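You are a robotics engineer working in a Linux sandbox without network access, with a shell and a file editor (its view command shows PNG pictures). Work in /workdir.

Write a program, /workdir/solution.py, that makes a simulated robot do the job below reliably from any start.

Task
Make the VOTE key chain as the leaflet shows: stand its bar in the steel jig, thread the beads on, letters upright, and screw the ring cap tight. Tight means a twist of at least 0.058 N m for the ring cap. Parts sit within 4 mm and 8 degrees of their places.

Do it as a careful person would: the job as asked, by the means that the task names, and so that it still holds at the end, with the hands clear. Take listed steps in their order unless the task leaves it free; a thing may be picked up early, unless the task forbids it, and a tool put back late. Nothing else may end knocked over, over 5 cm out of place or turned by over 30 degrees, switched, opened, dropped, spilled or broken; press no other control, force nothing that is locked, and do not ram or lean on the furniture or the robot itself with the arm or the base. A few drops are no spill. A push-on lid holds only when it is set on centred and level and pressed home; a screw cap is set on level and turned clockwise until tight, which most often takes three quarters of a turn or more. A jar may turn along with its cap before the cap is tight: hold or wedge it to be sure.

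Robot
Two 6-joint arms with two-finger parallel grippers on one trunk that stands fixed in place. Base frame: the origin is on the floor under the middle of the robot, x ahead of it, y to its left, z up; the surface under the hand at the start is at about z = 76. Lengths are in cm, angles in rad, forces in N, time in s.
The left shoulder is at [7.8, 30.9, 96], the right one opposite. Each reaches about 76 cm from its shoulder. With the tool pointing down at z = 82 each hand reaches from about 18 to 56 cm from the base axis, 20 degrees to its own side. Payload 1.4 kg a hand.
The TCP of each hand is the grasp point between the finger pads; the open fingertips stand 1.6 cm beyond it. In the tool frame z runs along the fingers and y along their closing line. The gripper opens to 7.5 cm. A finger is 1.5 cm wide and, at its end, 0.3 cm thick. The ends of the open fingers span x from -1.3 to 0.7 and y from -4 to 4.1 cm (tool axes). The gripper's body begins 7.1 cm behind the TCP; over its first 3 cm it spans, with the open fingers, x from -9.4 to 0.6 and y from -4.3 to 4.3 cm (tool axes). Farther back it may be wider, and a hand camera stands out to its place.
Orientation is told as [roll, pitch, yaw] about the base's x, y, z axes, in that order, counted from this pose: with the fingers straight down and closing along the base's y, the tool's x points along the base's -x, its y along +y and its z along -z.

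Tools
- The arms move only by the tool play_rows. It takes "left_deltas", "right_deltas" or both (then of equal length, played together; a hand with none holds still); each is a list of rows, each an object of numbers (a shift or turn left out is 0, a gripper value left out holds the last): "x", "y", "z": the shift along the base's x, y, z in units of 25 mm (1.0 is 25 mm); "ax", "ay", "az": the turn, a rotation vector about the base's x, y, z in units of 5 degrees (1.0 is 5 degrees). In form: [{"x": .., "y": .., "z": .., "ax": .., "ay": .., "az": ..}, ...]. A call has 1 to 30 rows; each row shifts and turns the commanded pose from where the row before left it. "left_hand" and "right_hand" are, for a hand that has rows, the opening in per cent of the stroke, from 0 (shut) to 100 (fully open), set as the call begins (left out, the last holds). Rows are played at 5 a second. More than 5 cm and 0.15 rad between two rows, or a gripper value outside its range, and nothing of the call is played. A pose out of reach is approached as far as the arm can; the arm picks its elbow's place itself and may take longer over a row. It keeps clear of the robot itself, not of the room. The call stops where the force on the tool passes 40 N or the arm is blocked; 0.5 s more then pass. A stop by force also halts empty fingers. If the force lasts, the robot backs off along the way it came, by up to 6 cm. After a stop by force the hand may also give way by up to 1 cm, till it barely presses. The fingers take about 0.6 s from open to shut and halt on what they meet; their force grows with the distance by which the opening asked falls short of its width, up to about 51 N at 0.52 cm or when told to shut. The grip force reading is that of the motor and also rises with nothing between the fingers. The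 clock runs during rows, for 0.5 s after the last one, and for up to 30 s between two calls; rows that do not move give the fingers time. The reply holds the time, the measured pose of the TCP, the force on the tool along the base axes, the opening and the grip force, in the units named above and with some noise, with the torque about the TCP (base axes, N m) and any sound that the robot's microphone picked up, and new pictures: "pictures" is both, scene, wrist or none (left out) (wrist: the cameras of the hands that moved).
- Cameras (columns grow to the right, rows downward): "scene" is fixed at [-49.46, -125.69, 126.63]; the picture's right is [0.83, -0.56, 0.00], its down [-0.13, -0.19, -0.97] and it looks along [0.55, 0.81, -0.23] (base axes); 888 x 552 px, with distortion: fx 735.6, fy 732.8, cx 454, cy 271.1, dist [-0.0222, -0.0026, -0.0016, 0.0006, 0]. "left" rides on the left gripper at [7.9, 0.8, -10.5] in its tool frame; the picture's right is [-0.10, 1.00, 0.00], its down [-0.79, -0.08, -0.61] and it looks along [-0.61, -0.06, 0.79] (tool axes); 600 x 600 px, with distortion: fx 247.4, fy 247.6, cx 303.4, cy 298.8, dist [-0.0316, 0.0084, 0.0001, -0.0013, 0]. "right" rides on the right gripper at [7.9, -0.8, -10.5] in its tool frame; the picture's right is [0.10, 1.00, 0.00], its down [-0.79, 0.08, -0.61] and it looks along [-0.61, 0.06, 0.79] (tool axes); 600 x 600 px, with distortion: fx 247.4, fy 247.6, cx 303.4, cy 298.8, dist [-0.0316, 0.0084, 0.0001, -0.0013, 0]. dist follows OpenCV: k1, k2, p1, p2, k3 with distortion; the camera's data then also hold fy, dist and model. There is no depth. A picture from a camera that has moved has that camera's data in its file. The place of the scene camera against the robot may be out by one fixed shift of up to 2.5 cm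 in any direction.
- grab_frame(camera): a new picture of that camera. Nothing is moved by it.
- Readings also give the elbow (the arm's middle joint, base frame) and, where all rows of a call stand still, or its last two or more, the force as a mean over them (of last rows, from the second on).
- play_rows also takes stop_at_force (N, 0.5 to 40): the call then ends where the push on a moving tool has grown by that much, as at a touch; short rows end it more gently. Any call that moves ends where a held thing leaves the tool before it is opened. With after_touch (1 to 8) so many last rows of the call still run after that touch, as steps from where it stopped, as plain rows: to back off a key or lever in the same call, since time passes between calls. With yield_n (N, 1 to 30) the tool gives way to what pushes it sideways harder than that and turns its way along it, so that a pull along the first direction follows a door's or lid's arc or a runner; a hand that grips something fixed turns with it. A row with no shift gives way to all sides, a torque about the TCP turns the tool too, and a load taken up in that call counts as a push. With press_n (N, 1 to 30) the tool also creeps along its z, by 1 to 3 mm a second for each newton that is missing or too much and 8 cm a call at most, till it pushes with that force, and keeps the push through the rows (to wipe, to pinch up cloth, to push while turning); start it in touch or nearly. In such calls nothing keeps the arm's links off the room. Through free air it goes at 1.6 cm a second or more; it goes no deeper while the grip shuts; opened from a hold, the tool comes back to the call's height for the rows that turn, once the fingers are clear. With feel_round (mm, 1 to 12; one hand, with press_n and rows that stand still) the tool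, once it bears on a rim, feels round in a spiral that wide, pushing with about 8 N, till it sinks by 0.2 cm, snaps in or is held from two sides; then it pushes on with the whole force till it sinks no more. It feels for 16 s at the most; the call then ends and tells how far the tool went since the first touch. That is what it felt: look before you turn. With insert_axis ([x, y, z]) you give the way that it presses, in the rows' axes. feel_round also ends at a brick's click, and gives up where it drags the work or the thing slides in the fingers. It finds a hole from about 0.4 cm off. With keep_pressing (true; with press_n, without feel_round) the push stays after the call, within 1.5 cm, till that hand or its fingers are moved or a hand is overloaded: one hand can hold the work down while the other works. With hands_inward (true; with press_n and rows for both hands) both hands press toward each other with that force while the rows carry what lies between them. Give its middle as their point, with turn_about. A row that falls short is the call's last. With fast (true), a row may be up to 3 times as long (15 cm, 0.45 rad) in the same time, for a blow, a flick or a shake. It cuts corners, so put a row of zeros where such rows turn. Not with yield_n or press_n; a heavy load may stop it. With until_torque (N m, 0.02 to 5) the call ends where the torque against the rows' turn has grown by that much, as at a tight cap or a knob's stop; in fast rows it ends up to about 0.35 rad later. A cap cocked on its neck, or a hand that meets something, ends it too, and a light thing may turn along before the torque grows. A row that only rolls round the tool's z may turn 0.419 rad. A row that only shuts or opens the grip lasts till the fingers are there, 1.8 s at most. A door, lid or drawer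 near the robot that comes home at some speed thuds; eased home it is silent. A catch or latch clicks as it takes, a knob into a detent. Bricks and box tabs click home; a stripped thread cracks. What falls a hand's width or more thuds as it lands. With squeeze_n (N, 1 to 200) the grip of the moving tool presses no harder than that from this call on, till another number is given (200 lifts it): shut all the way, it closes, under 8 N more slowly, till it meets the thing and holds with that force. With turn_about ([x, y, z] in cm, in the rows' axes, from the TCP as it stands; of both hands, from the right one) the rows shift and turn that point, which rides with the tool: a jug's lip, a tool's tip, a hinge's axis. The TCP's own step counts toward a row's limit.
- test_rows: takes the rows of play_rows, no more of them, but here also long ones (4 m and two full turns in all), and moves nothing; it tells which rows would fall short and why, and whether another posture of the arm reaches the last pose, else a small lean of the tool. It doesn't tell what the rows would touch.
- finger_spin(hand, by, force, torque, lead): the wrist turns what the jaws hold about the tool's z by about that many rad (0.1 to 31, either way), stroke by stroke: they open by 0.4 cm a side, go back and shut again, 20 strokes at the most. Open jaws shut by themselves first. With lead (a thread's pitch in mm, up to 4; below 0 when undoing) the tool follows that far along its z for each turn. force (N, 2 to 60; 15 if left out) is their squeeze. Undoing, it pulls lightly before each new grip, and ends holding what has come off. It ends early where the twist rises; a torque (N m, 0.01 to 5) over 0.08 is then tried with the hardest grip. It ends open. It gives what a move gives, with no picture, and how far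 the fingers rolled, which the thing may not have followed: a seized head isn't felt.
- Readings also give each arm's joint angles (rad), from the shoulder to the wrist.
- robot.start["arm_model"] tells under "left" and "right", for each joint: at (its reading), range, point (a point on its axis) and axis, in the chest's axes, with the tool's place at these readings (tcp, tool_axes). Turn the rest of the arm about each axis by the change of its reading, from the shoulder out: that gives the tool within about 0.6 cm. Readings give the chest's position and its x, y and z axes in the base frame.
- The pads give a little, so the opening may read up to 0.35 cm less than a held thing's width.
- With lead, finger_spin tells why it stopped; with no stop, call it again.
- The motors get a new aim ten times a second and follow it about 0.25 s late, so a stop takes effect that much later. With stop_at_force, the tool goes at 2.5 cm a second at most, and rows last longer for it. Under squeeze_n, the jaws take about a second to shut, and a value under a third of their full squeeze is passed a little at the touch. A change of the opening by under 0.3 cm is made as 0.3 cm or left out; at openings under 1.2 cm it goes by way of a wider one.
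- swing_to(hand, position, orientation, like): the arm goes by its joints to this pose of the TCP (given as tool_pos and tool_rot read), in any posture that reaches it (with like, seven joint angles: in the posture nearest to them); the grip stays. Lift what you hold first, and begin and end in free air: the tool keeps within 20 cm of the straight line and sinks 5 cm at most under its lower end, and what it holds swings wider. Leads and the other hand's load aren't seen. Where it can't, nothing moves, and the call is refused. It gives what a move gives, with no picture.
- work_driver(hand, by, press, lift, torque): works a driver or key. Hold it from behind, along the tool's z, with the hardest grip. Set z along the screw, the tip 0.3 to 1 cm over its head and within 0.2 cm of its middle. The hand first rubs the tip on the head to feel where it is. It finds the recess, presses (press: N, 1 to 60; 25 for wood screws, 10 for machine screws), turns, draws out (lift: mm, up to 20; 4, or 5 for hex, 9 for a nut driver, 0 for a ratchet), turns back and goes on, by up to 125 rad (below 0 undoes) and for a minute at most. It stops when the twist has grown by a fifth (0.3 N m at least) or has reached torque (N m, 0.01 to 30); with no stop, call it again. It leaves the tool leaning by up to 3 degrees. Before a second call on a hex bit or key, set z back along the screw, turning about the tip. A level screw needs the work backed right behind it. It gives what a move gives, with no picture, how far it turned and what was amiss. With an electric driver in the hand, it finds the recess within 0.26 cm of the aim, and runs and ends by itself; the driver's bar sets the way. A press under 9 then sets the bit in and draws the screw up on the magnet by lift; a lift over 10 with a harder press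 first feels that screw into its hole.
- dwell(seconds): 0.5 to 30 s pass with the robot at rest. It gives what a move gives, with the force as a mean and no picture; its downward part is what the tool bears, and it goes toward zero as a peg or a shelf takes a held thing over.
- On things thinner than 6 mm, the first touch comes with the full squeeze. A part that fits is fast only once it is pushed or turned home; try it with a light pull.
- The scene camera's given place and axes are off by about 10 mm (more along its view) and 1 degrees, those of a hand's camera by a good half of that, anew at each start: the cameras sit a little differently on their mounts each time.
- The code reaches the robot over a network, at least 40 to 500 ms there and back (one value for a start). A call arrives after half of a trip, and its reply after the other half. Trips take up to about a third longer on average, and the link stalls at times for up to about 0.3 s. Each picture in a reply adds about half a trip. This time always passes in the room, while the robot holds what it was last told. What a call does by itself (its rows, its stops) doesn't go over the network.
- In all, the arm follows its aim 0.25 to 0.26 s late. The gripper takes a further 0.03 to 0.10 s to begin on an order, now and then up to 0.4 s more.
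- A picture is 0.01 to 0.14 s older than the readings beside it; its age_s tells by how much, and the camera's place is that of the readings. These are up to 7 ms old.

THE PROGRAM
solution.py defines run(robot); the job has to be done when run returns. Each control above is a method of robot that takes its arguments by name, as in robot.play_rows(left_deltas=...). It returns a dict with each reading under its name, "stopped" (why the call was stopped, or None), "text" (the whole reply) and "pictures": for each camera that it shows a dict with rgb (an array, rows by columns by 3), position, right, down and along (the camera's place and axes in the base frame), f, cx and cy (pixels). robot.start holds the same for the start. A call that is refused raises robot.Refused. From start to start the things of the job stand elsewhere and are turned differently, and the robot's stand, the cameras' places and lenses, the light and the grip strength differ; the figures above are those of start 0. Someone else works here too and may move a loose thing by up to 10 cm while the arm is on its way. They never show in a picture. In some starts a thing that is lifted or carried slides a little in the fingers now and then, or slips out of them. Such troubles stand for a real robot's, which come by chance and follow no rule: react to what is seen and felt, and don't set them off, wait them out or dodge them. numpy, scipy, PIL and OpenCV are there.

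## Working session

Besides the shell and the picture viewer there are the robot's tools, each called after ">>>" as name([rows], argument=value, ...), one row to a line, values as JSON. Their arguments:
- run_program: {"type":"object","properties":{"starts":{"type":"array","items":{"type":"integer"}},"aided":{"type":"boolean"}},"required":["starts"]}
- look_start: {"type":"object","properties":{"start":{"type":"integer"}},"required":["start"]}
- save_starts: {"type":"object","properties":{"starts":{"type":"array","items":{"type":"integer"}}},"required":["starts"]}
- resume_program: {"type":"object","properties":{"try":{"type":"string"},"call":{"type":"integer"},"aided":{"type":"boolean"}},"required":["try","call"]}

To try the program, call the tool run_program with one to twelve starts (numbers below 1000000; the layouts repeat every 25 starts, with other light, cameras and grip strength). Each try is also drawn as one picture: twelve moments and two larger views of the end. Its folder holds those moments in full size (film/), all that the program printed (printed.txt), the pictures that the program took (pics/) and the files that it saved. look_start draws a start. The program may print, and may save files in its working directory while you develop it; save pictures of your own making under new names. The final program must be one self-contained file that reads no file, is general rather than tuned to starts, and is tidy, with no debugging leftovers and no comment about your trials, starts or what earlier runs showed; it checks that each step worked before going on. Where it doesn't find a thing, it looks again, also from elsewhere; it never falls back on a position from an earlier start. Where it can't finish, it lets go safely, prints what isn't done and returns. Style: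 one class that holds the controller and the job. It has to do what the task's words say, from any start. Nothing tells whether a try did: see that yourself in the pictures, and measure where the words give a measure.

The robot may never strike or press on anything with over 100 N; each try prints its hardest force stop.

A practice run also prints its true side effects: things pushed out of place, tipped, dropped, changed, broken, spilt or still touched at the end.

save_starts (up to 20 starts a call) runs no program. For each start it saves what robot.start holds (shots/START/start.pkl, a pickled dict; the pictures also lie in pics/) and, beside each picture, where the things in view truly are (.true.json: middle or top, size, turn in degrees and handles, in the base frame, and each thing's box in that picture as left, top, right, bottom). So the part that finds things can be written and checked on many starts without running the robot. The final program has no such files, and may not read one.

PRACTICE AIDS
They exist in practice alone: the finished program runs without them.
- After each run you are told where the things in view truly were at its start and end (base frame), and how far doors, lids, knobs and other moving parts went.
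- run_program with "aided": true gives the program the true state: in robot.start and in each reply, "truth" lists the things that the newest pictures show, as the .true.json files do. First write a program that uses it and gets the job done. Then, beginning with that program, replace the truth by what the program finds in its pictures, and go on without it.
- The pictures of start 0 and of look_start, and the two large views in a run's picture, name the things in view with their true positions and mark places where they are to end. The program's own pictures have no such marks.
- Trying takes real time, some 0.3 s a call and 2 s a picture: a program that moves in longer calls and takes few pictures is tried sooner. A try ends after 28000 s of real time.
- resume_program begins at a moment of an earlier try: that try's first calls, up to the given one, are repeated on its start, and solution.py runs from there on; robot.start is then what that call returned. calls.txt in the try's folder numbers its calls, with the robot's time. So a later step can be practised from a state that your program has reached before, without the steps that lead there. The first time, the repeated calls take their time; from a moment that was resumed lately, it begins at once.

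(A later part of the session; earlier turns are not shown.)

>>> run_program(starts=[250,252,253,259,260,261])

```text
start 250: the program ran to its end; ended at 878 s after 449 calls; force stops 0; side effects: none; picture: runs/062_start250/film.png
truly, at the start (base frame, cm): beading jig middle [38.4, -24.1, 77.1], turned 35.0 degrees; key chain bar middle [43.6, -8.8, 83.2], turned -90.0 degrees; round bead middle [34.6, 6.6, 76.7], turned 167.0 degrees; gold e bead middle [39.9, 14.9, 76.8], turned -82.0 degrees; red t bead middle [38.4, 10.8, 77.6], turned -85.0 degrees; silver o bead middle [44.8, 7.3, 77.6], turned -11.0 degrees; blue v bead middle [38.4, 4.4, 77.6], turned -96.0 degrees; round bead middle [34.6, -4.6, 76.7], turned 80.0 degrees; ring cap middle [47.3, -7.9, 76.6], turned -14.0 degrees; key chain leaflet middle [56.0, -10.0, 90.5], turned -90.0 degrees; stir stick middle [43.4, 53.2, 76.1], turned -94.0 degrees; stir stick middle [46.6, 54.0, 76.1], turned -89.0 degrees; bead board middle [41.0, 1.0, 77.0], turned -90.0 degrees; stir stick middle [49.8, 53.2, 76.1], turned -92.0 degrees; stir stick middle [53.0, 54.0, 76.1], turned -87.0 degrees; mixing cup middle [65.0, 45.0, 80.3], turned -90.0 degrees
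truly, at the end (base frame, cm): beading jig middle [38.4, -24.1, 77.1], turned 35.0 degrees; key chain bar middle [38.4, -24.1, 83.2], turned -145.0 degrees; round bead middle [38.4, -24.2, 88.1], turned -147.0 degrees; gold e bead middle [38.4, -24.2, 81.4], turned -142.0 degrees; red t bead middle [38.3, -24.1, 83.1], turned -51.0 degrees; silver o bead middle [38.4, -24.2, 84.8], turned -52.0 degrees; blue v bead middle [38.4, -24.2, 86.5], turned -141.0 degrees; round bead middle [38.4, -24.1, 79.9], turned 116.0 degrees; ring cap middle [38.4, -24.1, 90.9], turned -99.0 degrees; mixing cup middle [65.0, 45.0, 80.3], turned -90.0 degrees; kitchen scale tare button middle [60.9, 21.5, 77.9], slid to -0.0 (shut 0.0, open 0.2); coaster mould middle [65.0, -48.5, 76.8], turned -90.0 degrees; key chain leaflet middle [56.0, -10.0, 90.5], turned -90.0 degrees; silver key clip middle [40.5, -81.1, 76.2], turned -90.0 degrees; kitchen scale middle [69.5, 27.0, 76.9], turned -90.0 degrees
truly, parts that move: kitchen scale tare button slides from 0 (shut) to 2 (open) mm: -0 at the start, -0 to -0 on the way, -0 at the end; letter mould left edge turns from 0 (shut) to 80 (open) degrees: 0 at the start, 0 to 0 on the way, 0 at the end; charm mould right edge turns from 0 (shut) to 80 (open) degrees: -0 at the start, -0 to -0 on the way, -0 at the end; letter mould right edge turns from 0 (shut) to 80 (open) degrees: 0 at the start, 0 to 0 on the way, 0 at the end
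The key chain is made and its cap is tight.

start 252: the program ran to its end; ended at 1067 s after 612 calls; force stops 0; side effects: none; picture: runs/062_start252/film.png
truly, at the start (base frame, cm): beading jig middle [48.2, -18.1, 77.1], turned -167.0 degrees; key chain bar middle [53.6, -8.8, 83.2], turned -90.0 degrees; round bead middle [56.9, -8.7, 76.7], turned -166.0 degrees; gold e bead middle [50.9, -1.2, 77.6], turned 47.0 degrees; red t bead middle [44.5, 8.9, 76.8], turned 103.0 degrees; silver o bead middle [53.6, 10.8, 77.6], turned -76.0 degrees; blue v bead middle [44.6, 3.8, 76.8], turned -70.0 degrees; round bead middle [53.5, -5.3, 77.5], turned 105.0 degrees; ring cap middle [48.8, -11.4, 77.1], turned -51.0 degrees; stir stick middle [53.4, 53.2, 76.1], turned -94.0 degrees; bead board middle [51.0, 1.0, 77.0], turned -90.0 degrees; stir stick middle [56.6, 54.0, 76.1], turned -89.0 degrees; key chain leaflet middle [66.0, -10.0, 90.5], turned -90.0 degrees; stir stick middle [59.8, 53.2, 76.1], turned -92.0 degrees; stir stick middle [63.0, 54.0, 76.1], turned -87.0 degrees
truly, at the end (base frame, cm): beading jig middle [48.2, -18.1, 77.1], turned -167.0 degrees; key chain bar middle [48.2, -18.1, 83.2], turned -78.0 degrees; round bead middle [48.2, -18.1, 88.1], turned -130.0 degrees; gold e bead middle [48.2, -18.2, 81.4], turned 17.0 degrees; red t bead middle [48.2, -18.2, 83.1], turned 18.0 degrees; silver o bead middle [48.2, -18.2, 84.8], turned -73.0 degrees; blue v bead middle [48.2, -18.2, 86.5], turned -71.0 degrees; round bead middle [48.2, -18.1, 79.9], turned 148.0 degrees; ring cap middle [48.2, -18.1, 90.9], turned -113.0 degrees; stir stick middle [53.4, 53.2, 76.1], turned -94.0 degrees; stir stick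 middle [56.6, 54.0, 76.1], turned -89.0 degrees; stir stick middle [59.8, 53.2, 76.1], turned -92.0 degrees; stir stick middle [63.0, 54.0, 76.1], turned -87.0 degrees
truly, parts that move: kitchen scale tare button slides from 0 (shut) to 2 (open) mm: -0 at the start, -0 to -0 on the way, -0 at the end; charm mould right edge turns from 0 (shut) to 80 (open) degrees: -0 at the start, -0 to -0 on the way, -0 at the end; letter mould left edge turns from 0 (shut) to 80 (open) degrees: 0 at the start, 0 to 0 on the way, 0 at the end; charm mould left edge turns from 0 (shut) to 80 (open) degrees: 0 at the start, 0 to 0 on the way, 0 at the end; letter mould right edge turns from 0 (shut) to 80 (open) degrees: 0 at the start, 0 to 0 on the way, 0 at the end
The key chain is made and its cap is tight.

start 253: the program ran to its end; ended at 1259 s after 569 calls; force stops 0; side effects: none; picture: runs/062_start253/film.png
truly, at the start (base frame, cm): beading jig middle [45.4, -5.5, 77.1], turned 37.0 degrees; key chain bar middle [48.6, 6.2, 83.2], turned -90.0 degrees; round bead middle [53.4, 21.2, 76.8], turned -164.0 degrees; gold e bead middle [39.6, 25.3, 76.8], turned -43.0 degrees; red t bead middle [43.4, 25.8, 77.6], turned -85.0 degrees; silver o bead middle [48.6, 25.8, 77.6], turned -76.0 degrees; blue v bead middle [43.5, 8.8, 77.6], turned 104.0 degrees; round bead middle [45.0, 20.1, 77.5], turned -60.0 degrees; ring cap middle [39.6, 15.5, 76.5], turned -173.0 degrees; bead board middle [46.0, 16.0, 77.0], turned -90.0 degrees; key chain leaflet middle [61.0, 5.0, 90.5], turned -90.0 degrees; kitchen scale tare button middle [65.9, 36.5, 77.9], slid to -0.0 (shut 0.0, open 0.2)
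truly, at the end (base frame, cm): beading jig middle [45.4, -5.5, 77.1], turned 37.0 degrees; key chain bar middle [45.4, -5.5, 83.2], turned -54.0 degrees; round bead middle [45.4, -5.6, 79.9], turned -91.0 degrees; gold e bead middle [45.4, -5.6, 81.4], turned -53.0 degrees; red t bead middle [45.4, -5.6, 83.1], turned -52.0 degrees; silver o bead middle [45.4, -5.6, 84.8], turned -143.0 degrees; blue v bead middle [45.4, -5.6, 86.5], turned 127.0 degrees; round bead middle [45.4, -5.6, 88.1], turned -41.0 degrees; ring cap middle [45.4, -5.5, 90.9], turned -38.0 degrees; silver key clip middle [45.5, -66.1, 76.2], turned -90.0 degrees; bead board middle [46.0, 15.9, 77.0], turned -90.0 degrees; brass key clip middle [44.5, -70.6, 76.2], turned -90.0 degrees; stir stick middle [48.4, 68.2, 76.1], turned -94.0 degrees; kitchen scale tare button middle [65.9, 36.5, 77.9], slid to -0.0 (shut 0.0, open 0.2); stir stick middle [51.6, 69.0, 76.1], turned -89.0 degrees; stir stick middle [54.8, 68.2, 76.1], turned -92.0 degrees
truly, parts that move: kitchen scale tare button slides from 0 (shut) to 2 (open) mm: -0 at the start, -0 to -0 on the way, -0 at the end; silver key clip gate turns from 0 (shut) to 30 (open) degrees: -0 at the start, -0 to -0 on the way, -0 at the end; letter mould left edge turns from 0 (shut) to 80 (open) degrees: 0 at the start, 0 to 0 on the way, 0 at the end; charm mould right edge turns from 0 (shut) to 80 (open) degrees: -0 at the start, -0 to -0 on the way, -0 at the end; letter mould right edge turns from 0 (shut) to 80 (open) degrees: 0 at the start, 0 to 0 on the way, 0 at the end
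The key chain is made and its cap is tight.

start 259: the program ran to its end; ended at 1040 s after 461 calls; force stops 0; side effects: none; picture: runs/062_start259/film.png
truly, at the start (base frame, cm): beading jig middle [47.6, -16.7, 77.1], turned -111.0 degrees; key chain bar middle [48.6, -3.8, 83.2], turned -90.0 degrees; round bead middle [46.8, 12.4, 77.5], turned -69.0 degrees; gold e bead middle [48.6, 3.0, 77.6], turned -102.0 degrees; red t bead middle [39.1, 12.7, 76.8], turned 34.0 degrees; silver o bead middle [47.9, 19.7, 76.8], turned 76.0 degrees; blue v bead middle [39.7, 3.6, 76.8], turned 113.0 degrees; round bead middle [40.1, -7.4, 76.7], turned -170.0 degrees; ring cap middle [40.0, -2.3, 76.6], turned -178.0 degrees; bead board middle [46.0, 6.0, 77.0], turned -90.0 degrees; key chain leaflet middle [61.0, -5.0, 90.5], turned -90.0 degrees; kitchen scale tare button middle [65.9, 26.5, 77.9], slid to -0.0 (shut 0.0, open 0.2)
truly, at the end (base frame, cm): beading jig middle [47.6, -16.7, 77.1], turned -111.0 degrees; key chain bar middle [47.6, -16.7, 83.2], turned -22.0 degrees; round bead middle [47.6, -16.7, 79.9], turned -13.0 degrees; gold e bead middle [47.6, -16.7, 81.4], turned -109.0 degrees; red t bead middle [47.6, -16.8, 83.1], turned 69.0 degrees; silver o bead middle [47.6, -16.7, 84.8], turned -20.0 degrees; blue v bead middle [47.5, -16.7, 86.5], turned 160.0 degrees; round bead middle [47.5, -16.7, 88.1], turned -101.0 degrees; ring cap middle [47.6, -16.7, 90.9], turned 103.0 degrees; silver key clip middle [45.5, -76.1, 76.2], turned -90.0 degrees; coaster mould middle [70.0, -43.5, 76.8], turned -90.0 degrees; mixing cup middle [70.0, 50.0, 80.3], turned -90.0 degrees; bead board middle [46.2, 6.0,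 77.0], turned -89.0 degrees
truly, parts that move: kitchen scale tare button slides from 0 (shut) to 2 (open) mm: -0 at the start, -0 to -0 on the way, -0 at the end; charm mould right edge turns from 0 (shut) to 80 (open) degrees: -0 at the start, -0 to -0 on the way, -0 at the end; letter mould left edge turns from 0 (shut) to 80 (open) degrees: 0 at the start, 0 to 0 on the way, 0 at the end; charm mould left edge turns from 0 (shut) to 80 (open) degrees: 0 at the start, 0 to 0 on the way, 0 at the end; letter mould right edge turns from 0 (shut) to 80 (open) degrees: 0 at the start, 0 to 0 on the way, 0 at the end
The key chain is made and its cap is tight.

start 260: the program ran to its end; ended at 1132 s after 605 calls; force stops 0; side effects: none; picture: runs/062_start260/film.png
truly, at the start (base frame, cm): beading jig middle [46.9, -15.1, 77.1], turned 139.0 degrees; key chain bar middle [48.6, 1.2, 83.2], turned -90.0 degrees; round bead middle [43.5, 6.8, 77.5], turned 67.0 degrees; gold e bead middle [50.1, 11.6, 77.6], turned 168.0 degrees; red t bead middle [39.2, 14.1, 76.8], turned 26.0 degrees; silver o bead middle [46.4, 25.0, 76.8], turned 84.0 degrees; blue v bead middle [58.9, 25.8, 76.8], turned 152.0 degrees; round bead middle [43.0, 10.5, 77.5], turned -102.0 degrees; ring cap middle [44.2, -2.4, 76.7], turned 99.0 degrees; bead board middle [46.0, 11.0, 77.0], turned -90.0 degrees; key chain leaflet middle [61.0, 0.0, 90.5], turned -90.0 degrees; kitchen scale tare button middle [65.9, 31.5, 77.9], slid to -0.0 (shut 0.0, open 0.2)
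truly, at the end (base frame, cm): beading jig middle [46.9, -15.1, 77.1], turned 139.0 degrees; key chain bar middle [46.9, -15.1, 83.2], turned -43.0 degrees; round bead middle [46.9, -15.1, 88.1], turned 50.0 degrees; gold e bead middle [46.9, -15.1, 81.4], turned 141.0 degrees; red t bead middle [46.9, -15.1, 83.1], turned -42.0 degrees; silver o bead middle [46.9, -15.1, 84.8], turned -42.0 degrees; blue v bead middle [46.9, -15.1, 86.5], turned 140.0 degrees; round bead middle [46.9, -15.1, 79.9], turned -30.0 degrees; ring cap middle [46.9, -15.1, 90.9], turned -4.0 degrees; silver key clip middle [45.5, -71.1, 76.2], turned -90.0 degrees; bead board middle [46.0, 11.4, 77.0], turned -91.0 degrees; kitchen scale tare button middle [65.9, 31.5, 77.9], slid to -0.0 (shut 0.0, open 0.2); brass key clip middle [44.5, -75.6, 76.2], turned -90.0 degrees; art brush middle [64.5, -59.0, 76.5], turned -88.0 degrees
truly, parts that move: kitchen scale tare button slides from 0 (shut) to 2 (open) mm: -0 at the start, -0 to -0 on the way, -0 at the end; charm mould right edge turns from 0 (shut) to 80 (open) degrees: -0 at the start, -0 to -0 on the way, -0 at the end; letter mould left edge turns from 0 (shut) to 80 (open) degrees: 0 at the start, 0 to 0 on the way, 0 at the end; letter mould right edge turns from 0 (shut) to 80 (open) degrees: 0 at the start, 0 to 0 on the way, 0 at the end; charm mould left edge turns from 0 (shut) to 80 (open) degrees: 0 at the start, 0 to 0 on the way, 0 at the end
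The key chain is made and its cap is tight.

start 261: the program ran to its end; ended at 924 s after 448 calls; force stops 0; side effects: none; picture: runs/062_start261/film.png
truly, at the start (base frame, cm): beading jig middle [38.6, -9.5, 77.1], turned 3.0 degrees; key chain bar middle [43.6, 1.2, 83.2], turned -90.0 degrees; round bead middle [39.0, 19.6, 77.5], turned 43.0 degrees; gold e bead middle [41.1, 8.9, 77.6], turned 135.0 degrees; red t bead middle [40.1, 24.7, 76.8], turned 36.0 degrees; silver o bead middle [36.0, 25.0, 76.8], turned 148.0 degrees; blue v bead middle [34.7, 8.8, 76.8], turned -41.0 degrees; round bead middle [40.6, 1.2, 77.5], turned -116.0 degrees; ring cap middle [34.9, -2.1, 76.5], turned 4.0 degrees; bead board middle [41.0, 11.0, 77.0], turned -90.0 degrees; key chain leaflet middle [56.0, 0.0, 90.5], turned -90.0 degrees; kitchen scale tare button middle [60.9, 31.5, 77.9], slid to -0.0 (shut 0.0, open 0.2); kitchen scale middle [69.5, 37.0, 76.9], turned -90.0 degrees
truly, at the end (base frame, cm): beading jig middle [38.6, -9.5, 77.1], turned 3.0 degrees; key chain bar middle [38.6, -9.5, 83.2], turned -88.0 degrees; round bead middle [38.6, -9.6, 88.1], turned 73.0 degrees; gold e bead middle [38.6, -9.6, 81.4], turned -173.0 degrees; red t bead middle [38.6, -9.6, 83.1], turned -174.0 degrees; silver o bead middle [38.6, -9.6, 84.8], turned -173.0 degrees; blue v bead middle [38.6, -9.6, 86.5], turned 7.0 degrees; round bead middle [38.6, -9.6, 79.9], turned -27.0 degrees; ring cap middle [38.6, -9.5, 90.9], turned -96.0 degrees; stir stick middle [43.4, 63.2, 76.1], turned -94.0 degrees; stir stick middle [46.6, 64.0, 76.1], turned -89.0 degrees; silver key clip middle [40.5, -71.1, 76.2], turned -90.0 degrees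; kitchen scale tare button middle [60.9, 31.5, 77.9], slid to -0.0 (shut 0.0, open 0.2); stir stick middle [53.0, 64.0, 76.1], turned -87.0 degrees; bead board middle [41.0, 11.0, 77.0], turned -90.0 degrees; art brush middle [59.5, -59.0, 76.5], turned -88.0 degrees
truly, parts that move: kitchen scale tare button slides from 0 (shut) to 2 (open) mm: -0 at the start, -0 to -0 on the way, -0 at the end; charm mould right edge turns from 0 (shut) to 80 (open) degrees: -0 at the start, -0 to -0 on the way, -0 at the end; letter mould left edge turns from 0 (shut) to 80 (open) degrees: 0 at the start, 0 to 0 on the way, 0 at the end; letter mould right edge turns from 0 (shut) to 80 (open) degrees: 0 at the start, 0 to 0 on the way, 0 at the end
The key chain is made and its cap is tight.
```

```bash
cd /workdir; cmp solution.py dev/main.py && echo same; for s in 250 252 253 259 260 261; do echo "== $s"; cat runs/062_start$s/printed.txt; done; cat dev/endview.py; ./py dev/endview.py 062_start250:38.4:-24.1 062_start252:48.2:-18.1 062_start253:45.4:-5.5 062_start259:47.6:-16.7 062_start260:46.9:-15.1 062_start261:38.6:-9.5
```

```text
same
== 250
The key chain is made and its cap is tight.
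== 252
The key chain is made and its cap is tight.
== 253
The key chain is made and its cap is tight.
== 259
The key chain is made and its cap is tight.
== 260
The key chain is made and its cap is tight.
== 261
The key chain is made and its cap is tight.
"""endview.py RUN:x:y ... -> tmp/a.jpg ; upright crops of the stack from the best late wrist pictures + last film frame"""
import sys, json, glob, cv2, numpy as np
def crop(png, P, size=(150, 420), h=17.0):
    c = json.load(open(png[:-4] + '.json')); im = cv2.imread(png)
    pos = np.array(c['position']); R = np.array([c['right'], c['down'], c['along']])
    K = np.array([[c['f'], 0, c['cx']], [0, c.get('fy', c['f']), c['cy']], [0, 0, 1]])
    s = P - pos; s[2] = 0; s /= np.linalg.norm(s); r = np.cross(s, [0, 0, 1.0])
    u, v = np.meshgrid(np.linspace(-1, 1, size[0]) * h / 2 * size[0] / size[1], np.linspace(1, -1, size[1]) * h / 2)
    X = P + u[..., None] * r + v[..., None] * np.array([0, 0, 1.0])
    Y = (X.reshape(-1, 3) - pos) @ R.T
    px = cv2.projectPoints(Y, np.zeros(3), np.zeros(3), K, np.array(c['dist'], float))[0].reshape(size[1], size[0], 2).astype(np.float32)
    d = P - pos
    return cv2.remap(im, px[..., 0], px[..., 1], cv2.INTER_CUBIC), np.linalg.norm(d), np.degrees(np.arcsin(-d[2] / np.linalg.norm(d))), (R @ d)[2] / np.linalg.norm(d)
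cols = []
for a in sys.argv[1:]:
    run, x, y = a.split(':'); P = np.array([float(x), float(y), 85.0])
    pics = sorted(glob.glob('runs/%s/pics/*_right.png' % run) + glob.glob('runs/%s/pics/*_left.png' % run))
    cand = []
    for p in pics[-110:]:
        im, d, dip, c = crop(p, P.copy())
        if dip < 42 and c > 0.7 and d < 26: cand.append((p, im))
    for p, im in cand[-2:]:
        cv2.putText(im, run[-3:] + ' ' + p.split('/')[-1][:5], (2, 14), 0, 0.45, (0, 255, 255), 1); cols.append(im)
rows = [np.hstack(cols[i:i + 8] + [np.zeros_like(cols[0])] * (8 - len(cols[i:i + 8]))) for i in range(0, len(cols), 8)]
cv2.imwrite('tmp/a.jpg', np.vstack(rows), [1, 90])
```

View /workdir/tmp/a.jpg

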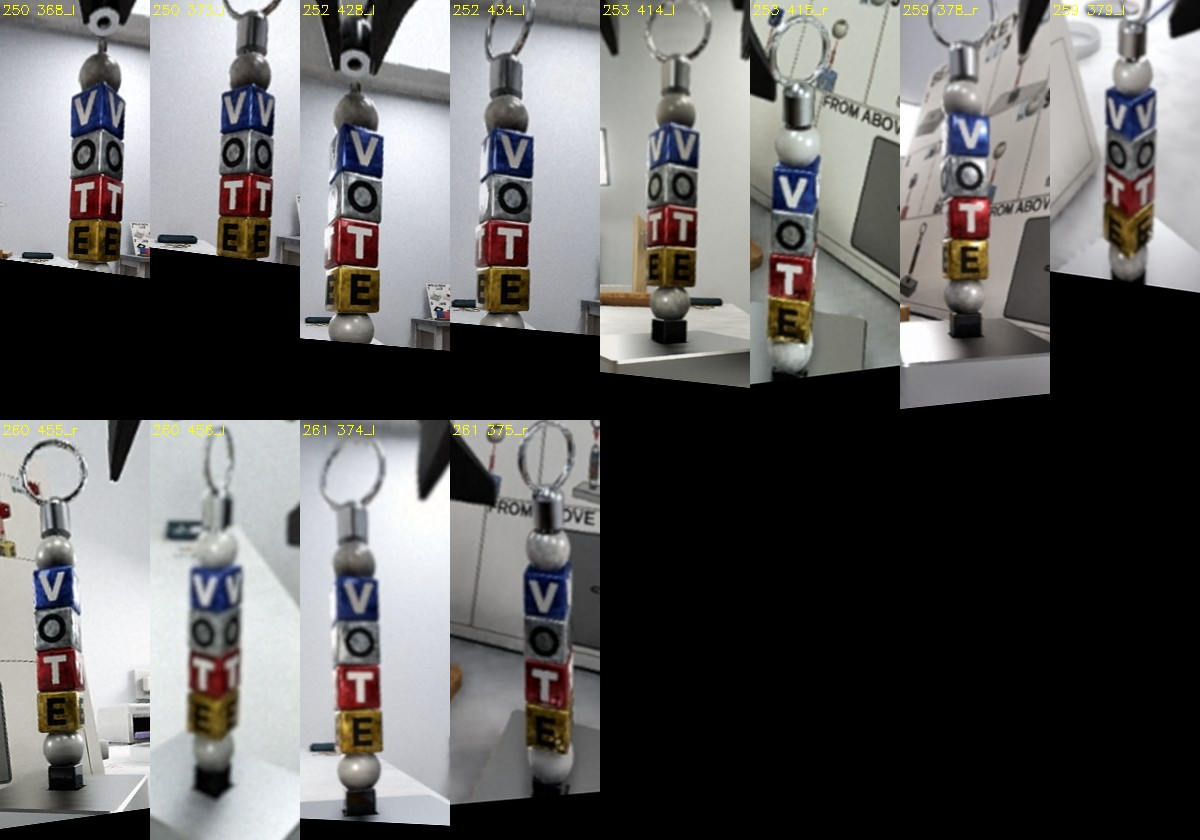

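>>> run_program(starts=[262,263,266,268,271,274])

```text
start 262: the program ran to its end; ended at 4602 s after 2218 calls; force stops 0; side effects: none; picture: runs/063_start262/film.png
truly, at the start (base frame, cm): beading jig middle [45.2, -28.7, 77.1], turned 100.0 degrees; key chain bar middle [48.6, -13.8, 83.2], turned -90.0 degrees; round bead middle [47.9, -6.0, 77.5], turned -104.0 degrees; gold e bead middle [39.2, -15.8, 76.8], turned -62.0 degrees; red t bead middle [40.8, 9.8, 76.8], turned -147.0 degrees; silver o bead middle [49.4, 8.3, 77.6], turned 157.0 degrees; blue v bead middle [43.4, -0.6, 77.6], turned -96.0 degrees; round bead middle [39.5, -7.8, 76.7], turned -179.0 degrees; ring cap middle [45.3, -12.2, 77.3], turned -62.0 degrees; stir stick middle [48.4, 48.2, 76.1], turned -94.0 degrees; stir stick middle [51.6, 49.0, 76.1], turned -89.0 degrees; stir stick middle [54.8, 48.2, 76.1], turned -92.0 degrees; key chain leaflet middle [60.6, -15.5, 90.5], turned -90.0 degrees; bead board middle [46.0, -4.0, 77.0], turned -90.0 degrees; stir stick middle [58.0, 49.0, 76.1], turned -87.0 degrees; mixing cup middle [70.0, 40.0, 80.3], turned -90.0 degrees
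truly, at the end (base frame, cm): beading jig middle [45.2, -28.7, 77.1], turned 100.0 degrees; key chain bar middle [45.2, -28.7, 83.2], turned -82.0 degrees; round bead middle [45.3, -28.7, 79.9], turned -82.0 degrees; gold e bead middle [45.2, -28.7, 81.4], turned 102.0 degrees; red t bead middle [45.3, -28.7, 83.1], turned 99.0 degrees; silver o bead middle [45.3, -28.7, 84.8], turned 101.0 degrees; blue v bead middle [45.2, -28.7, 86.5], turned -80.0 degrees; round bead middle [45.2, -28.7, 88.1], turned -90.0 degrees; ring cap middle [45.2, -28.7, 90.9], turned -141.0 degrees; stir stick middle [48.4, 48.2, 76.1], turned -94.0 degrees; stir stick middle [51.6, 49.0, 76.1], turned -89.0 degrees; stir stick middle [54.8, 48.2, 76.1], turned -92.0 degrees; stir stick middle [58.0, 49.0, 76.1], turned -87.0 degrees; key chain leaflet middle [60.6, -15.5, 90.5], turned -90.0 degrees; mixing cup middle [70.0, 40.0, 80.3], turned -90.0 degrees
truly, parts that move: kitchen scale tare button slides from 0 (shut) to 2 (open) mm: -0 at the start, -0 to -0 on the way, -0 at the end; letter mould left edge turns from 0 (shut) to 80 (open) degrees: 0 at the start, 0 to 0 on the way, 0 at the end; letter mould right edge turns from 0 (shut) to 80 (open) degrees: 0 at the start, 0 to 0 on the way, 0 at the end; charm mould right edge turns from 0 (shut) to 80 (open) degrees: -0 at the start, -0 to -0 on the way, -0 at the end; charm mould left edge turns from 0 (shut) to 80 (open) degrees: 0 at the start, 0 to 0 on the way, 0 at the end
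Trouble: the last round could not be taken where it was.
Trouble: a move was cut short: stopped in row 15 (right hand): the held thing left the tool; the commanded pose is now the measured one.
Trouble: no way to take the cap.
Trouble: the cap could not be taken where it was.
Trouble: the cap could not be taken where it was.
Trouble: no free way for the right hand.
Trouble: no way to take the cap.
Trouble: the cap could not be taken where it was.
Trouble: no way to take the cap.
The key chain is made and its cap is tight.

start 263: the program ran to its end; ended at 1282 s after 698 calls; force stops 0; side effects: none; picture: runs/063_start263/film.png
truly, at the start (base frame, cm): beading jig middle [46.9, -8.8, 77.1], turned 106.0 degrees; key chain bar middle [48.6, 6.2, 83.2], turned -90.0 degrees; round bead middle [40.1, 29.9, 76.7], turned 147.0 degrees; gold e bead middle [39.6, 2.2, 76.8], turned 39.0 degrees; red t bead middle [39.6, 20.7, 76.8], turned -7.0 degrees; silver o bead middle [52.1, 29.7, 76.8], turned -145.0 degrees; blue v bead middle [43.3, 22.6, 77.6], turned -127.0 degrees; round bead middle [46.8, 24.4, 77.5], turned 169.0 degrees; ring cap middle [50.9, 12.7, 77.0], turned -60.0 degrees; bead board middle [46.0, 16.0, 77.0], turned -90.0 degrees; key chain leaflet middle [61.0, 5.0, 90.5], turned -90.0 degrees; kitchen scale tare button middle [65.9, 36.5, 77.9], slid to -0.0 (shut 0.0, open 0.2)
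truly, at the end (base frame, cm): beading jig middle [46.9, -8.8, 77.1], turned 106.0 degrees; key chain bar middle [46.9, -8.8, 83.2], turned -76.0 degrees; round bead middle [46.9, -8.8, 88.1], turned 144.0 degrees; gold e bead middle [46.9, -8.9, 81.4], turned 18.0 degrees; red t bead middle [46.9, -8.8, 83.1], turned -72.0 degrees; silver o bead middle [46.9, -8.8, 84.8], turned 17.0 degrees; blue v bead middle [46.9, -8.8, 86.5], turned -163.0 degrees; round bead middle [46.9, -8.9, 79.9], turned 169.0 degrees; ring cap middle [46.9, -8.8, 90.9], turned -36.0 degrees; silver key clip middle [45.5, -66.1, 76.2], turned -90.0 degrees; brass key clip middle [44.5, -70.6, 76.2], turned -90.0 degrees; bead board middle [46.0, 16.1, 77.0], turned -90.0 degrees; stir stick middle [48.4, 68.2, 76.1], turned -94.0 degrees; stir stick middle [51.6, 69.0, 76.1], turned -89.0 degrees; art brush middle [64.5, -54.0, 76.5], turned -88.0 degrees; stir stick middle [54.8, 68.2, 76.1], turned -92.0 degrees
truly, parts that move: kitchen scale tare button slides from 0 (shut) to 2 (open) mm: -0 at the start, -0 to -0 on the way, -0 at the end; letter mould left edge turns from 0 (shut) to 80 (open) degrees: 0 at the start, 0 to 0 on the way, 0 at the end; charm mould right edge turns from 0 (shut) to 80 (open) degrees: -0 at the start, -0 to -0 on the way, -0 at the end; letter mould right edge turns from 0 (shut) to 80 (open) degrees: 0 at the start, 0 to 0 on the way, 0 at the end; charm mould left edge turns from 0 (shut) to 80 (open) degrees: 0 at the start, 0 to 0 on the way, 0 at the end
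Trouble: the V could not be taken where it was.
The key chain is made and its cap is tight.

start 266: the program ran to its end; ended at 1129 s after 600 calls; force stops 0; side effects: none; picture: runs/063_start266/film.png
truly, at the start (base frame, cm): beading jig middle [45.9, -17.9, 77.1], turned -61.0 degrees; key chain bar middle [48.6, -3.8, 83.2], turned -90.0 degrees; round bead middle [40.9, 19.5, 76.7], turned -114.0 degrees; gold e bead middle [40.4, -7.6, 76.8], turned -157.0 degrees; red t bead middle [43.4, 15.8, 77.6], turned -85.0 degrees; silver o bead middle [47.6, 12.8, 77.6], turned 36.0 degrees; blue v bead middle [40.2, 6.2, 77.3], turned 58.0 degrees; round bead middle [41.1, 1.2, 77.5], turned -50.0 degrees; ring cap middle [50.8, 1.5, 77.0], turned -57.0 degrees; bead board middle [46.0, 6.0, 77.0], turned -90.0 degrees; key chain leaflet middle [61.0, -5.0, 90.5], turned -90.0 degrees; kitchen scale tare button middle [65.9, 26.5, 77.9], slid to -0.0 (shut 0.0, open 0.2)
truly, at the end (base frame, cm): beading jig middle [45.9, -17.9, 77.1], turned -61.0 degrees; key chain bar middle [45.9, -17.9, 83.2], turned -62.0 degrees; round bead middle [45.9, -17.9, 79.9], turned -180.0 degrees; gold e bead middle [46.0, -17.9, 81.4], turned -148.0 degrees; red t bead middle [45.9, -17.9, 83.1], turned -58.0 degrees; silver o bead middle [46.0, -17.9, 84.8], turned 31.0 degrees; blue v bead middle [46.0, -17.9, 86.5], turned -59.0 degrees; round bead middle [45.9, -17.9, 88.1], turned 161.0 degrees; ring cap middle [45.9, -17.9, 90.9], turned 18.0 degrees; silver key clip middle [45.5, -76.1, 76.2], turned -90.0 degrees; coaster mould middle [70.0, -43.5, 76.8], turned -90.0 degrees; bead board middle [46.1, 6.2, 77.0], turned -90.0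 degrees
truly, parts that move: kitchen scale tare button slides from 0 (shut) to 2 (open) mm: -0 at the start, -0 to -0 on the way, -0 at the end; charm mould right edge turns from 0 (shut) to 80 (open) degrees: -0 at the start, -0 to -0 on the way, -0 at the end; letter mould left edge turns from 0 (shut) to 80 (open) degrees: 0 at the start, 0 to 0 on the way, 0 at the end; letter mould right edge turns from 0 (shut) to 80 (open) degrees: 0 at the start, 0 to 0 on the way, 0 at the end; charm mould left edge turns from 0 (shut) to 80 (open) degrees: 0 at the start, 0 to 0 on the way, 0 at the end
Trouble: the first round could not be taken where it was.
The key chain is made and its cap is tight.

start 268: the program ran to its end; ended at 1076 s after 547 calls; force stops 0; side effects: none; picture: runs/063_start268/film.png
truly, at the start (base frame, cm): beading jig middle [52.7, -18.8, 77.1], turned 157.0 degrees; key chain bar middle [53.6, -3.8, 83.2], turned -90.0 degrees; round bead middle [53.6, -0.7, 77.5], turned 13.0 degrees; gold e bead middle [44.6, 6.7, 76.8], turned -154.0 degrees; red t bead middle [51.1, 16.1, 77.6], turned 134.0 degrees; silver o bead middle [55.0, 5.7, 77.6], turned 59.0 degrees; blue v bead middle [55.6, 13.2, 77.6], turned -160.0 degrees; round bead middle [44.7, -1.4, 76.7], turned 112.0 degrees; ring cap middle [50.6, -5.8, 77.1], turned -9.0 degrees; bead board middle [51.0, 6.0, 77.0], turned -90.0 degrees; key chain leaflet middle [66.0, -5.0, 90.5], turned -90.0 degrees; stir stick middle [53.4, 58.2, 76.1], turned -94.0 degrees; stir stick middle [56.6, 59.0, 76.1], turned -89.0 degrees; stir stick middle [59.8, 58.2, 76.1], turned -92.0 degrees
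truly, at the end (base frame, cm): beading jig middle [52.7, -18.8, 77.1], turned 157.0 degrees; key chain bar middle [52.7, -18.8, 83.2], turned -114.0 degrees; round bead middle [52.7, -18.8, 88.1], turned -60.0 degrees; gold e bead middle [52.8, -18.8, 81.4], turned -114.0 degrees; red t bead middle [52.8, -18.8, 83.1], turned 157.0 degrees; silver o bead middle [52.7, -18.8, 84.8], turned 66.0 degrees; blue v bead middle [52.7, -18.8, 86.5], turned -111.0 degrees; round bead middle [52.7, -18.9, 79.9], turned -167.0 degrees; ring cap middle [52.7, -18.8, 90.9], turned 78.0 degrees; stir stick middle [56.6, 59.0, 76.1], turned -89.0 degrees; stir stick middle [59.8, 58.2, 76.1], turned -92.0 degrees; stir stick middle [63.0, 59.0, 76.1], turned -87.0 degrees
truly, parts that move: kitchen scale tare button slides from 0 (shut) to 2 (open) mm: -0 at the start, -0 to -0 on the way, -0 at the end; charm mould right edge turns from 0 (shut) to 80 (open) degrees: -0 at the start, -0 to -0 on the way, -0 at the end; letter mould left edge turns from 0 (shut) to 80 (open) degrees: 0 at the start, 0 to 0 on the way, 0 at the end; letter mould right edge turns from 0 (shut) to 80 (open) degrees: 0 at the start, 0 to 0 on the way, 0 at the end; charm mould left edge turns from 0 (shut) to 80 (open) degrees: 0 at the start, 0 to 0 on the way, 0 at the end
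The key chain is made and its cap is tight.

start 271: the program ran to its end; ended at 1134 s after 620 calls; force stops 0; side effects: none; picture: runs/063_start271/film.png
truly, at the start (base frame, cm): beading jig middle [52.5, -25.0, 77.1], turned -90.0 degrees; key chain bar middle [53.6, -13.8, 83.2], turned -90.0 degrees; round bead middle [54.5, -8.9, 77.5], turned 150.0 degrees; gold e bead middle [44.6, -5.2, 76.8], turned -69.0 degrees; red t bead middle [49.0, 9.2, 77.3], turned 128.0 degrees; silver o bead middle [55.7, 3.0, 77.6], turned -30.0 degrees; blue v bead middle [55.3, 10.8, 76.8], turned -108.0 degrees; round bead middle [50.4, -6.5, 77.5], turned 95.0 degrees; ring cap middle [51.5, 4.5, 77.3], turned -94.0 degrees; stir stick middle [53.4, 48.2, 76.1], turned -94.0 degrees; bead board middle [51.0, -4.0, 77.0], turned -90.0 degrees; stir stick middle [56.6, 49.0, 76.1], turned -89.0 degrees; key chain leaflet middle [65.3, -12.8, 90.5], turned -90.0 degrees; stir stick middle [59.8, 48.2, 76.1], turned -92.0 degrees; stir stick middle [63.0, 49.0, 76.1], turned -87.0 degrees
truly, at the end (base frame, cm): beading jig middle [52.5, -25.0, 77.1], turned -90.0 degrees; key chain bar middle [52.5, -25.0, 83.2], turned -89.0 degrees; round bead middle [52.5, -25.0, 88.1], turned -125.0 degrees; gold e bead middle [52.5, -25.0, 81.4], turned -88.0 degrees; red t bead middle [52.5, -25.0, 83.1], turned 91.0 degrees; silver o bead middle [52.5, -25.0, 84.8], turned -88.0 degrees; blue v bead middle [52.5, -25.0, 86.5], turned -180.0 degrees; round bead middle [52.5, -25.0, 79.9], turned 154.0 degrees; ring cap middle [52.5, -25.0, 90.9], turned 91.0 degrees; stir stick middle [59.8, 48.2, 76.1], turned -92.0 degrees; stir stick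 middle [63.0, 49.0, 76.1], turned -87.0 degrees; key chain leaflet middle [65.3, -12.8, 90.5], turned -90.0 degrees
truly, parts that move: kitchen scale tare button slides from 0 (shut) to 2 (open) mm: -0 at the start, -0 to -0 on the way, -0 at the end; charm mould right edge turns from 0 (shut) to 80 (open) degrees: -0 at the start, -0 to -0 on the way, -0 at the end; letter mould left edge turns from 0 (shut) to 80 (open) degrees: 0 at the start, 0 to 0 on the way, 0 at the end
Trouble: the cap could not be taken where it was.
The key chain is made and its cap is tight.

start 274: the program ran to its end; ended at 1238 s after 570 calls; force stops 0; side effects: none; picture: runs/063_start274/film.png
truly, at the start (base frame, cm): beading jig middle [49.6, -20.5, 77.1], turned 109.0 degrees; key chain bar middle [53.6, -8.8, 83.2], turned -90.0 degrees; round bead middle [44.9, 8.8, 76.7], turned -56.0 degrees; gold e bead middle [44.9, -5.0, 76.8], turned -164.0 degrees; red t bead middle [44.5, 13.9, 76.8], turned 141.0 degrees; silver o bead middle [54.0, 15.8, 76.8], turned 96.0 degrees; blue v bead middle [44.7, -0.5, 76.8], turned -128.0 degrees; round bead middle [48.2, -10.5, 77.5], turned 60.0 degrees; ring cap middle [54.0, -3.6, 77.4], turned -179.0 degrees; bead board middle [51.0, 1.0, 77.0], turned -90.0 degrees; key chain leaflet middle [66.0, -10.0, 90.5], turned -90.0 degrees; stir stick middle [53.4, 53.2, 76.1], turned -94.0 degrees; stir stick middle [56.6, 54.0, 76.1], turned -89.0 degrees; stir stick middle [59.8, 53.2, 76.1], turned -92.0 degrees; stir stick middle [63.0, 54.0, 76.1], turned -87.0 degrees
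truly, at the end (base frame, cm): beading jig middle [49.6, -20.5, 77.1], turned 109.0 degrees; key chain bar middle [49.6, -20.5, 83.2], turned -72.0 degrees; round bead middle [49.6, -20.5, 79.9], turned -25.0 degrees; gold e bead middle [49.6, -20.5, 81.4], turned -159.0 degrees; red t bead middle [49.6, -20.5, 83.1], turned 111.0 degrees; silver o bead middle [49.6, -20.5, 84.8], turned 111.0 degrees; blue v bead middle [49.6, -20.5, 86.5], turned -158.0 degrees; round bead middle [49.6, -20.6, 88.1], turned 76.0 degrees; ring cap middle [49.6, -20.5, 90.9], turned 121.0 degrees; stir stick middle [53.4, 53.2, 76.1], turned -94.0 degrees; stir stick middle [56.6, 54.0, 76.1], turned -89.0 degrees; stir stick middle [59.8, 53.2, 76.1], turned -92.0 degrees; stir stick middle [63.0, 54.0, 76.1], turned -87.0 degrees
truly, parts that move: kitchen scale tare button slides from 0 (shut) to 2 (open) mm: -0 at the start, -0 to -0 on the way, -0 at the end; charm mould right edge turns from 0 (shut) to 80 (open) degrees: -0 at the start, -0 to -0 on the way, -0 at the end; letter mould left edge turns from 0 (shut) to 80 (open) degrees: 0 at the start, 0 to 0 on the way, 0 at the end
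The key chain is made and its cap is tight.
```

```bash
cd /workdir; cmp solution.py dev/main.py && echo same; cp solution.py dev/old/proven_063.py; ./py dev/endview.py 063_start262:45.2:-28.7 063_start263:46.9:-8.8 063_start266:45.9:-17.9 063_start268:52.7:-18.8 063_start271:52.5:-25.0 063_start274:49.6:-20.5; ls runs/063_start262 runs/063_start262/film; ls runs/063_start262/pics | wc -l
```

```text
same
runs/063_start262:
calls.txt
film
film.png
pics
printed.txt
solution.py

runs/063_start262/film:
00_0s.png
01_98s.png
02_216s.png
03_432s.png
04_671s.png
05_1168s.png
06_1446s.png
07_1994s.png
08_2462s.png
09_3385s.png
10_3957s.png
11_4602s.png
2084
```

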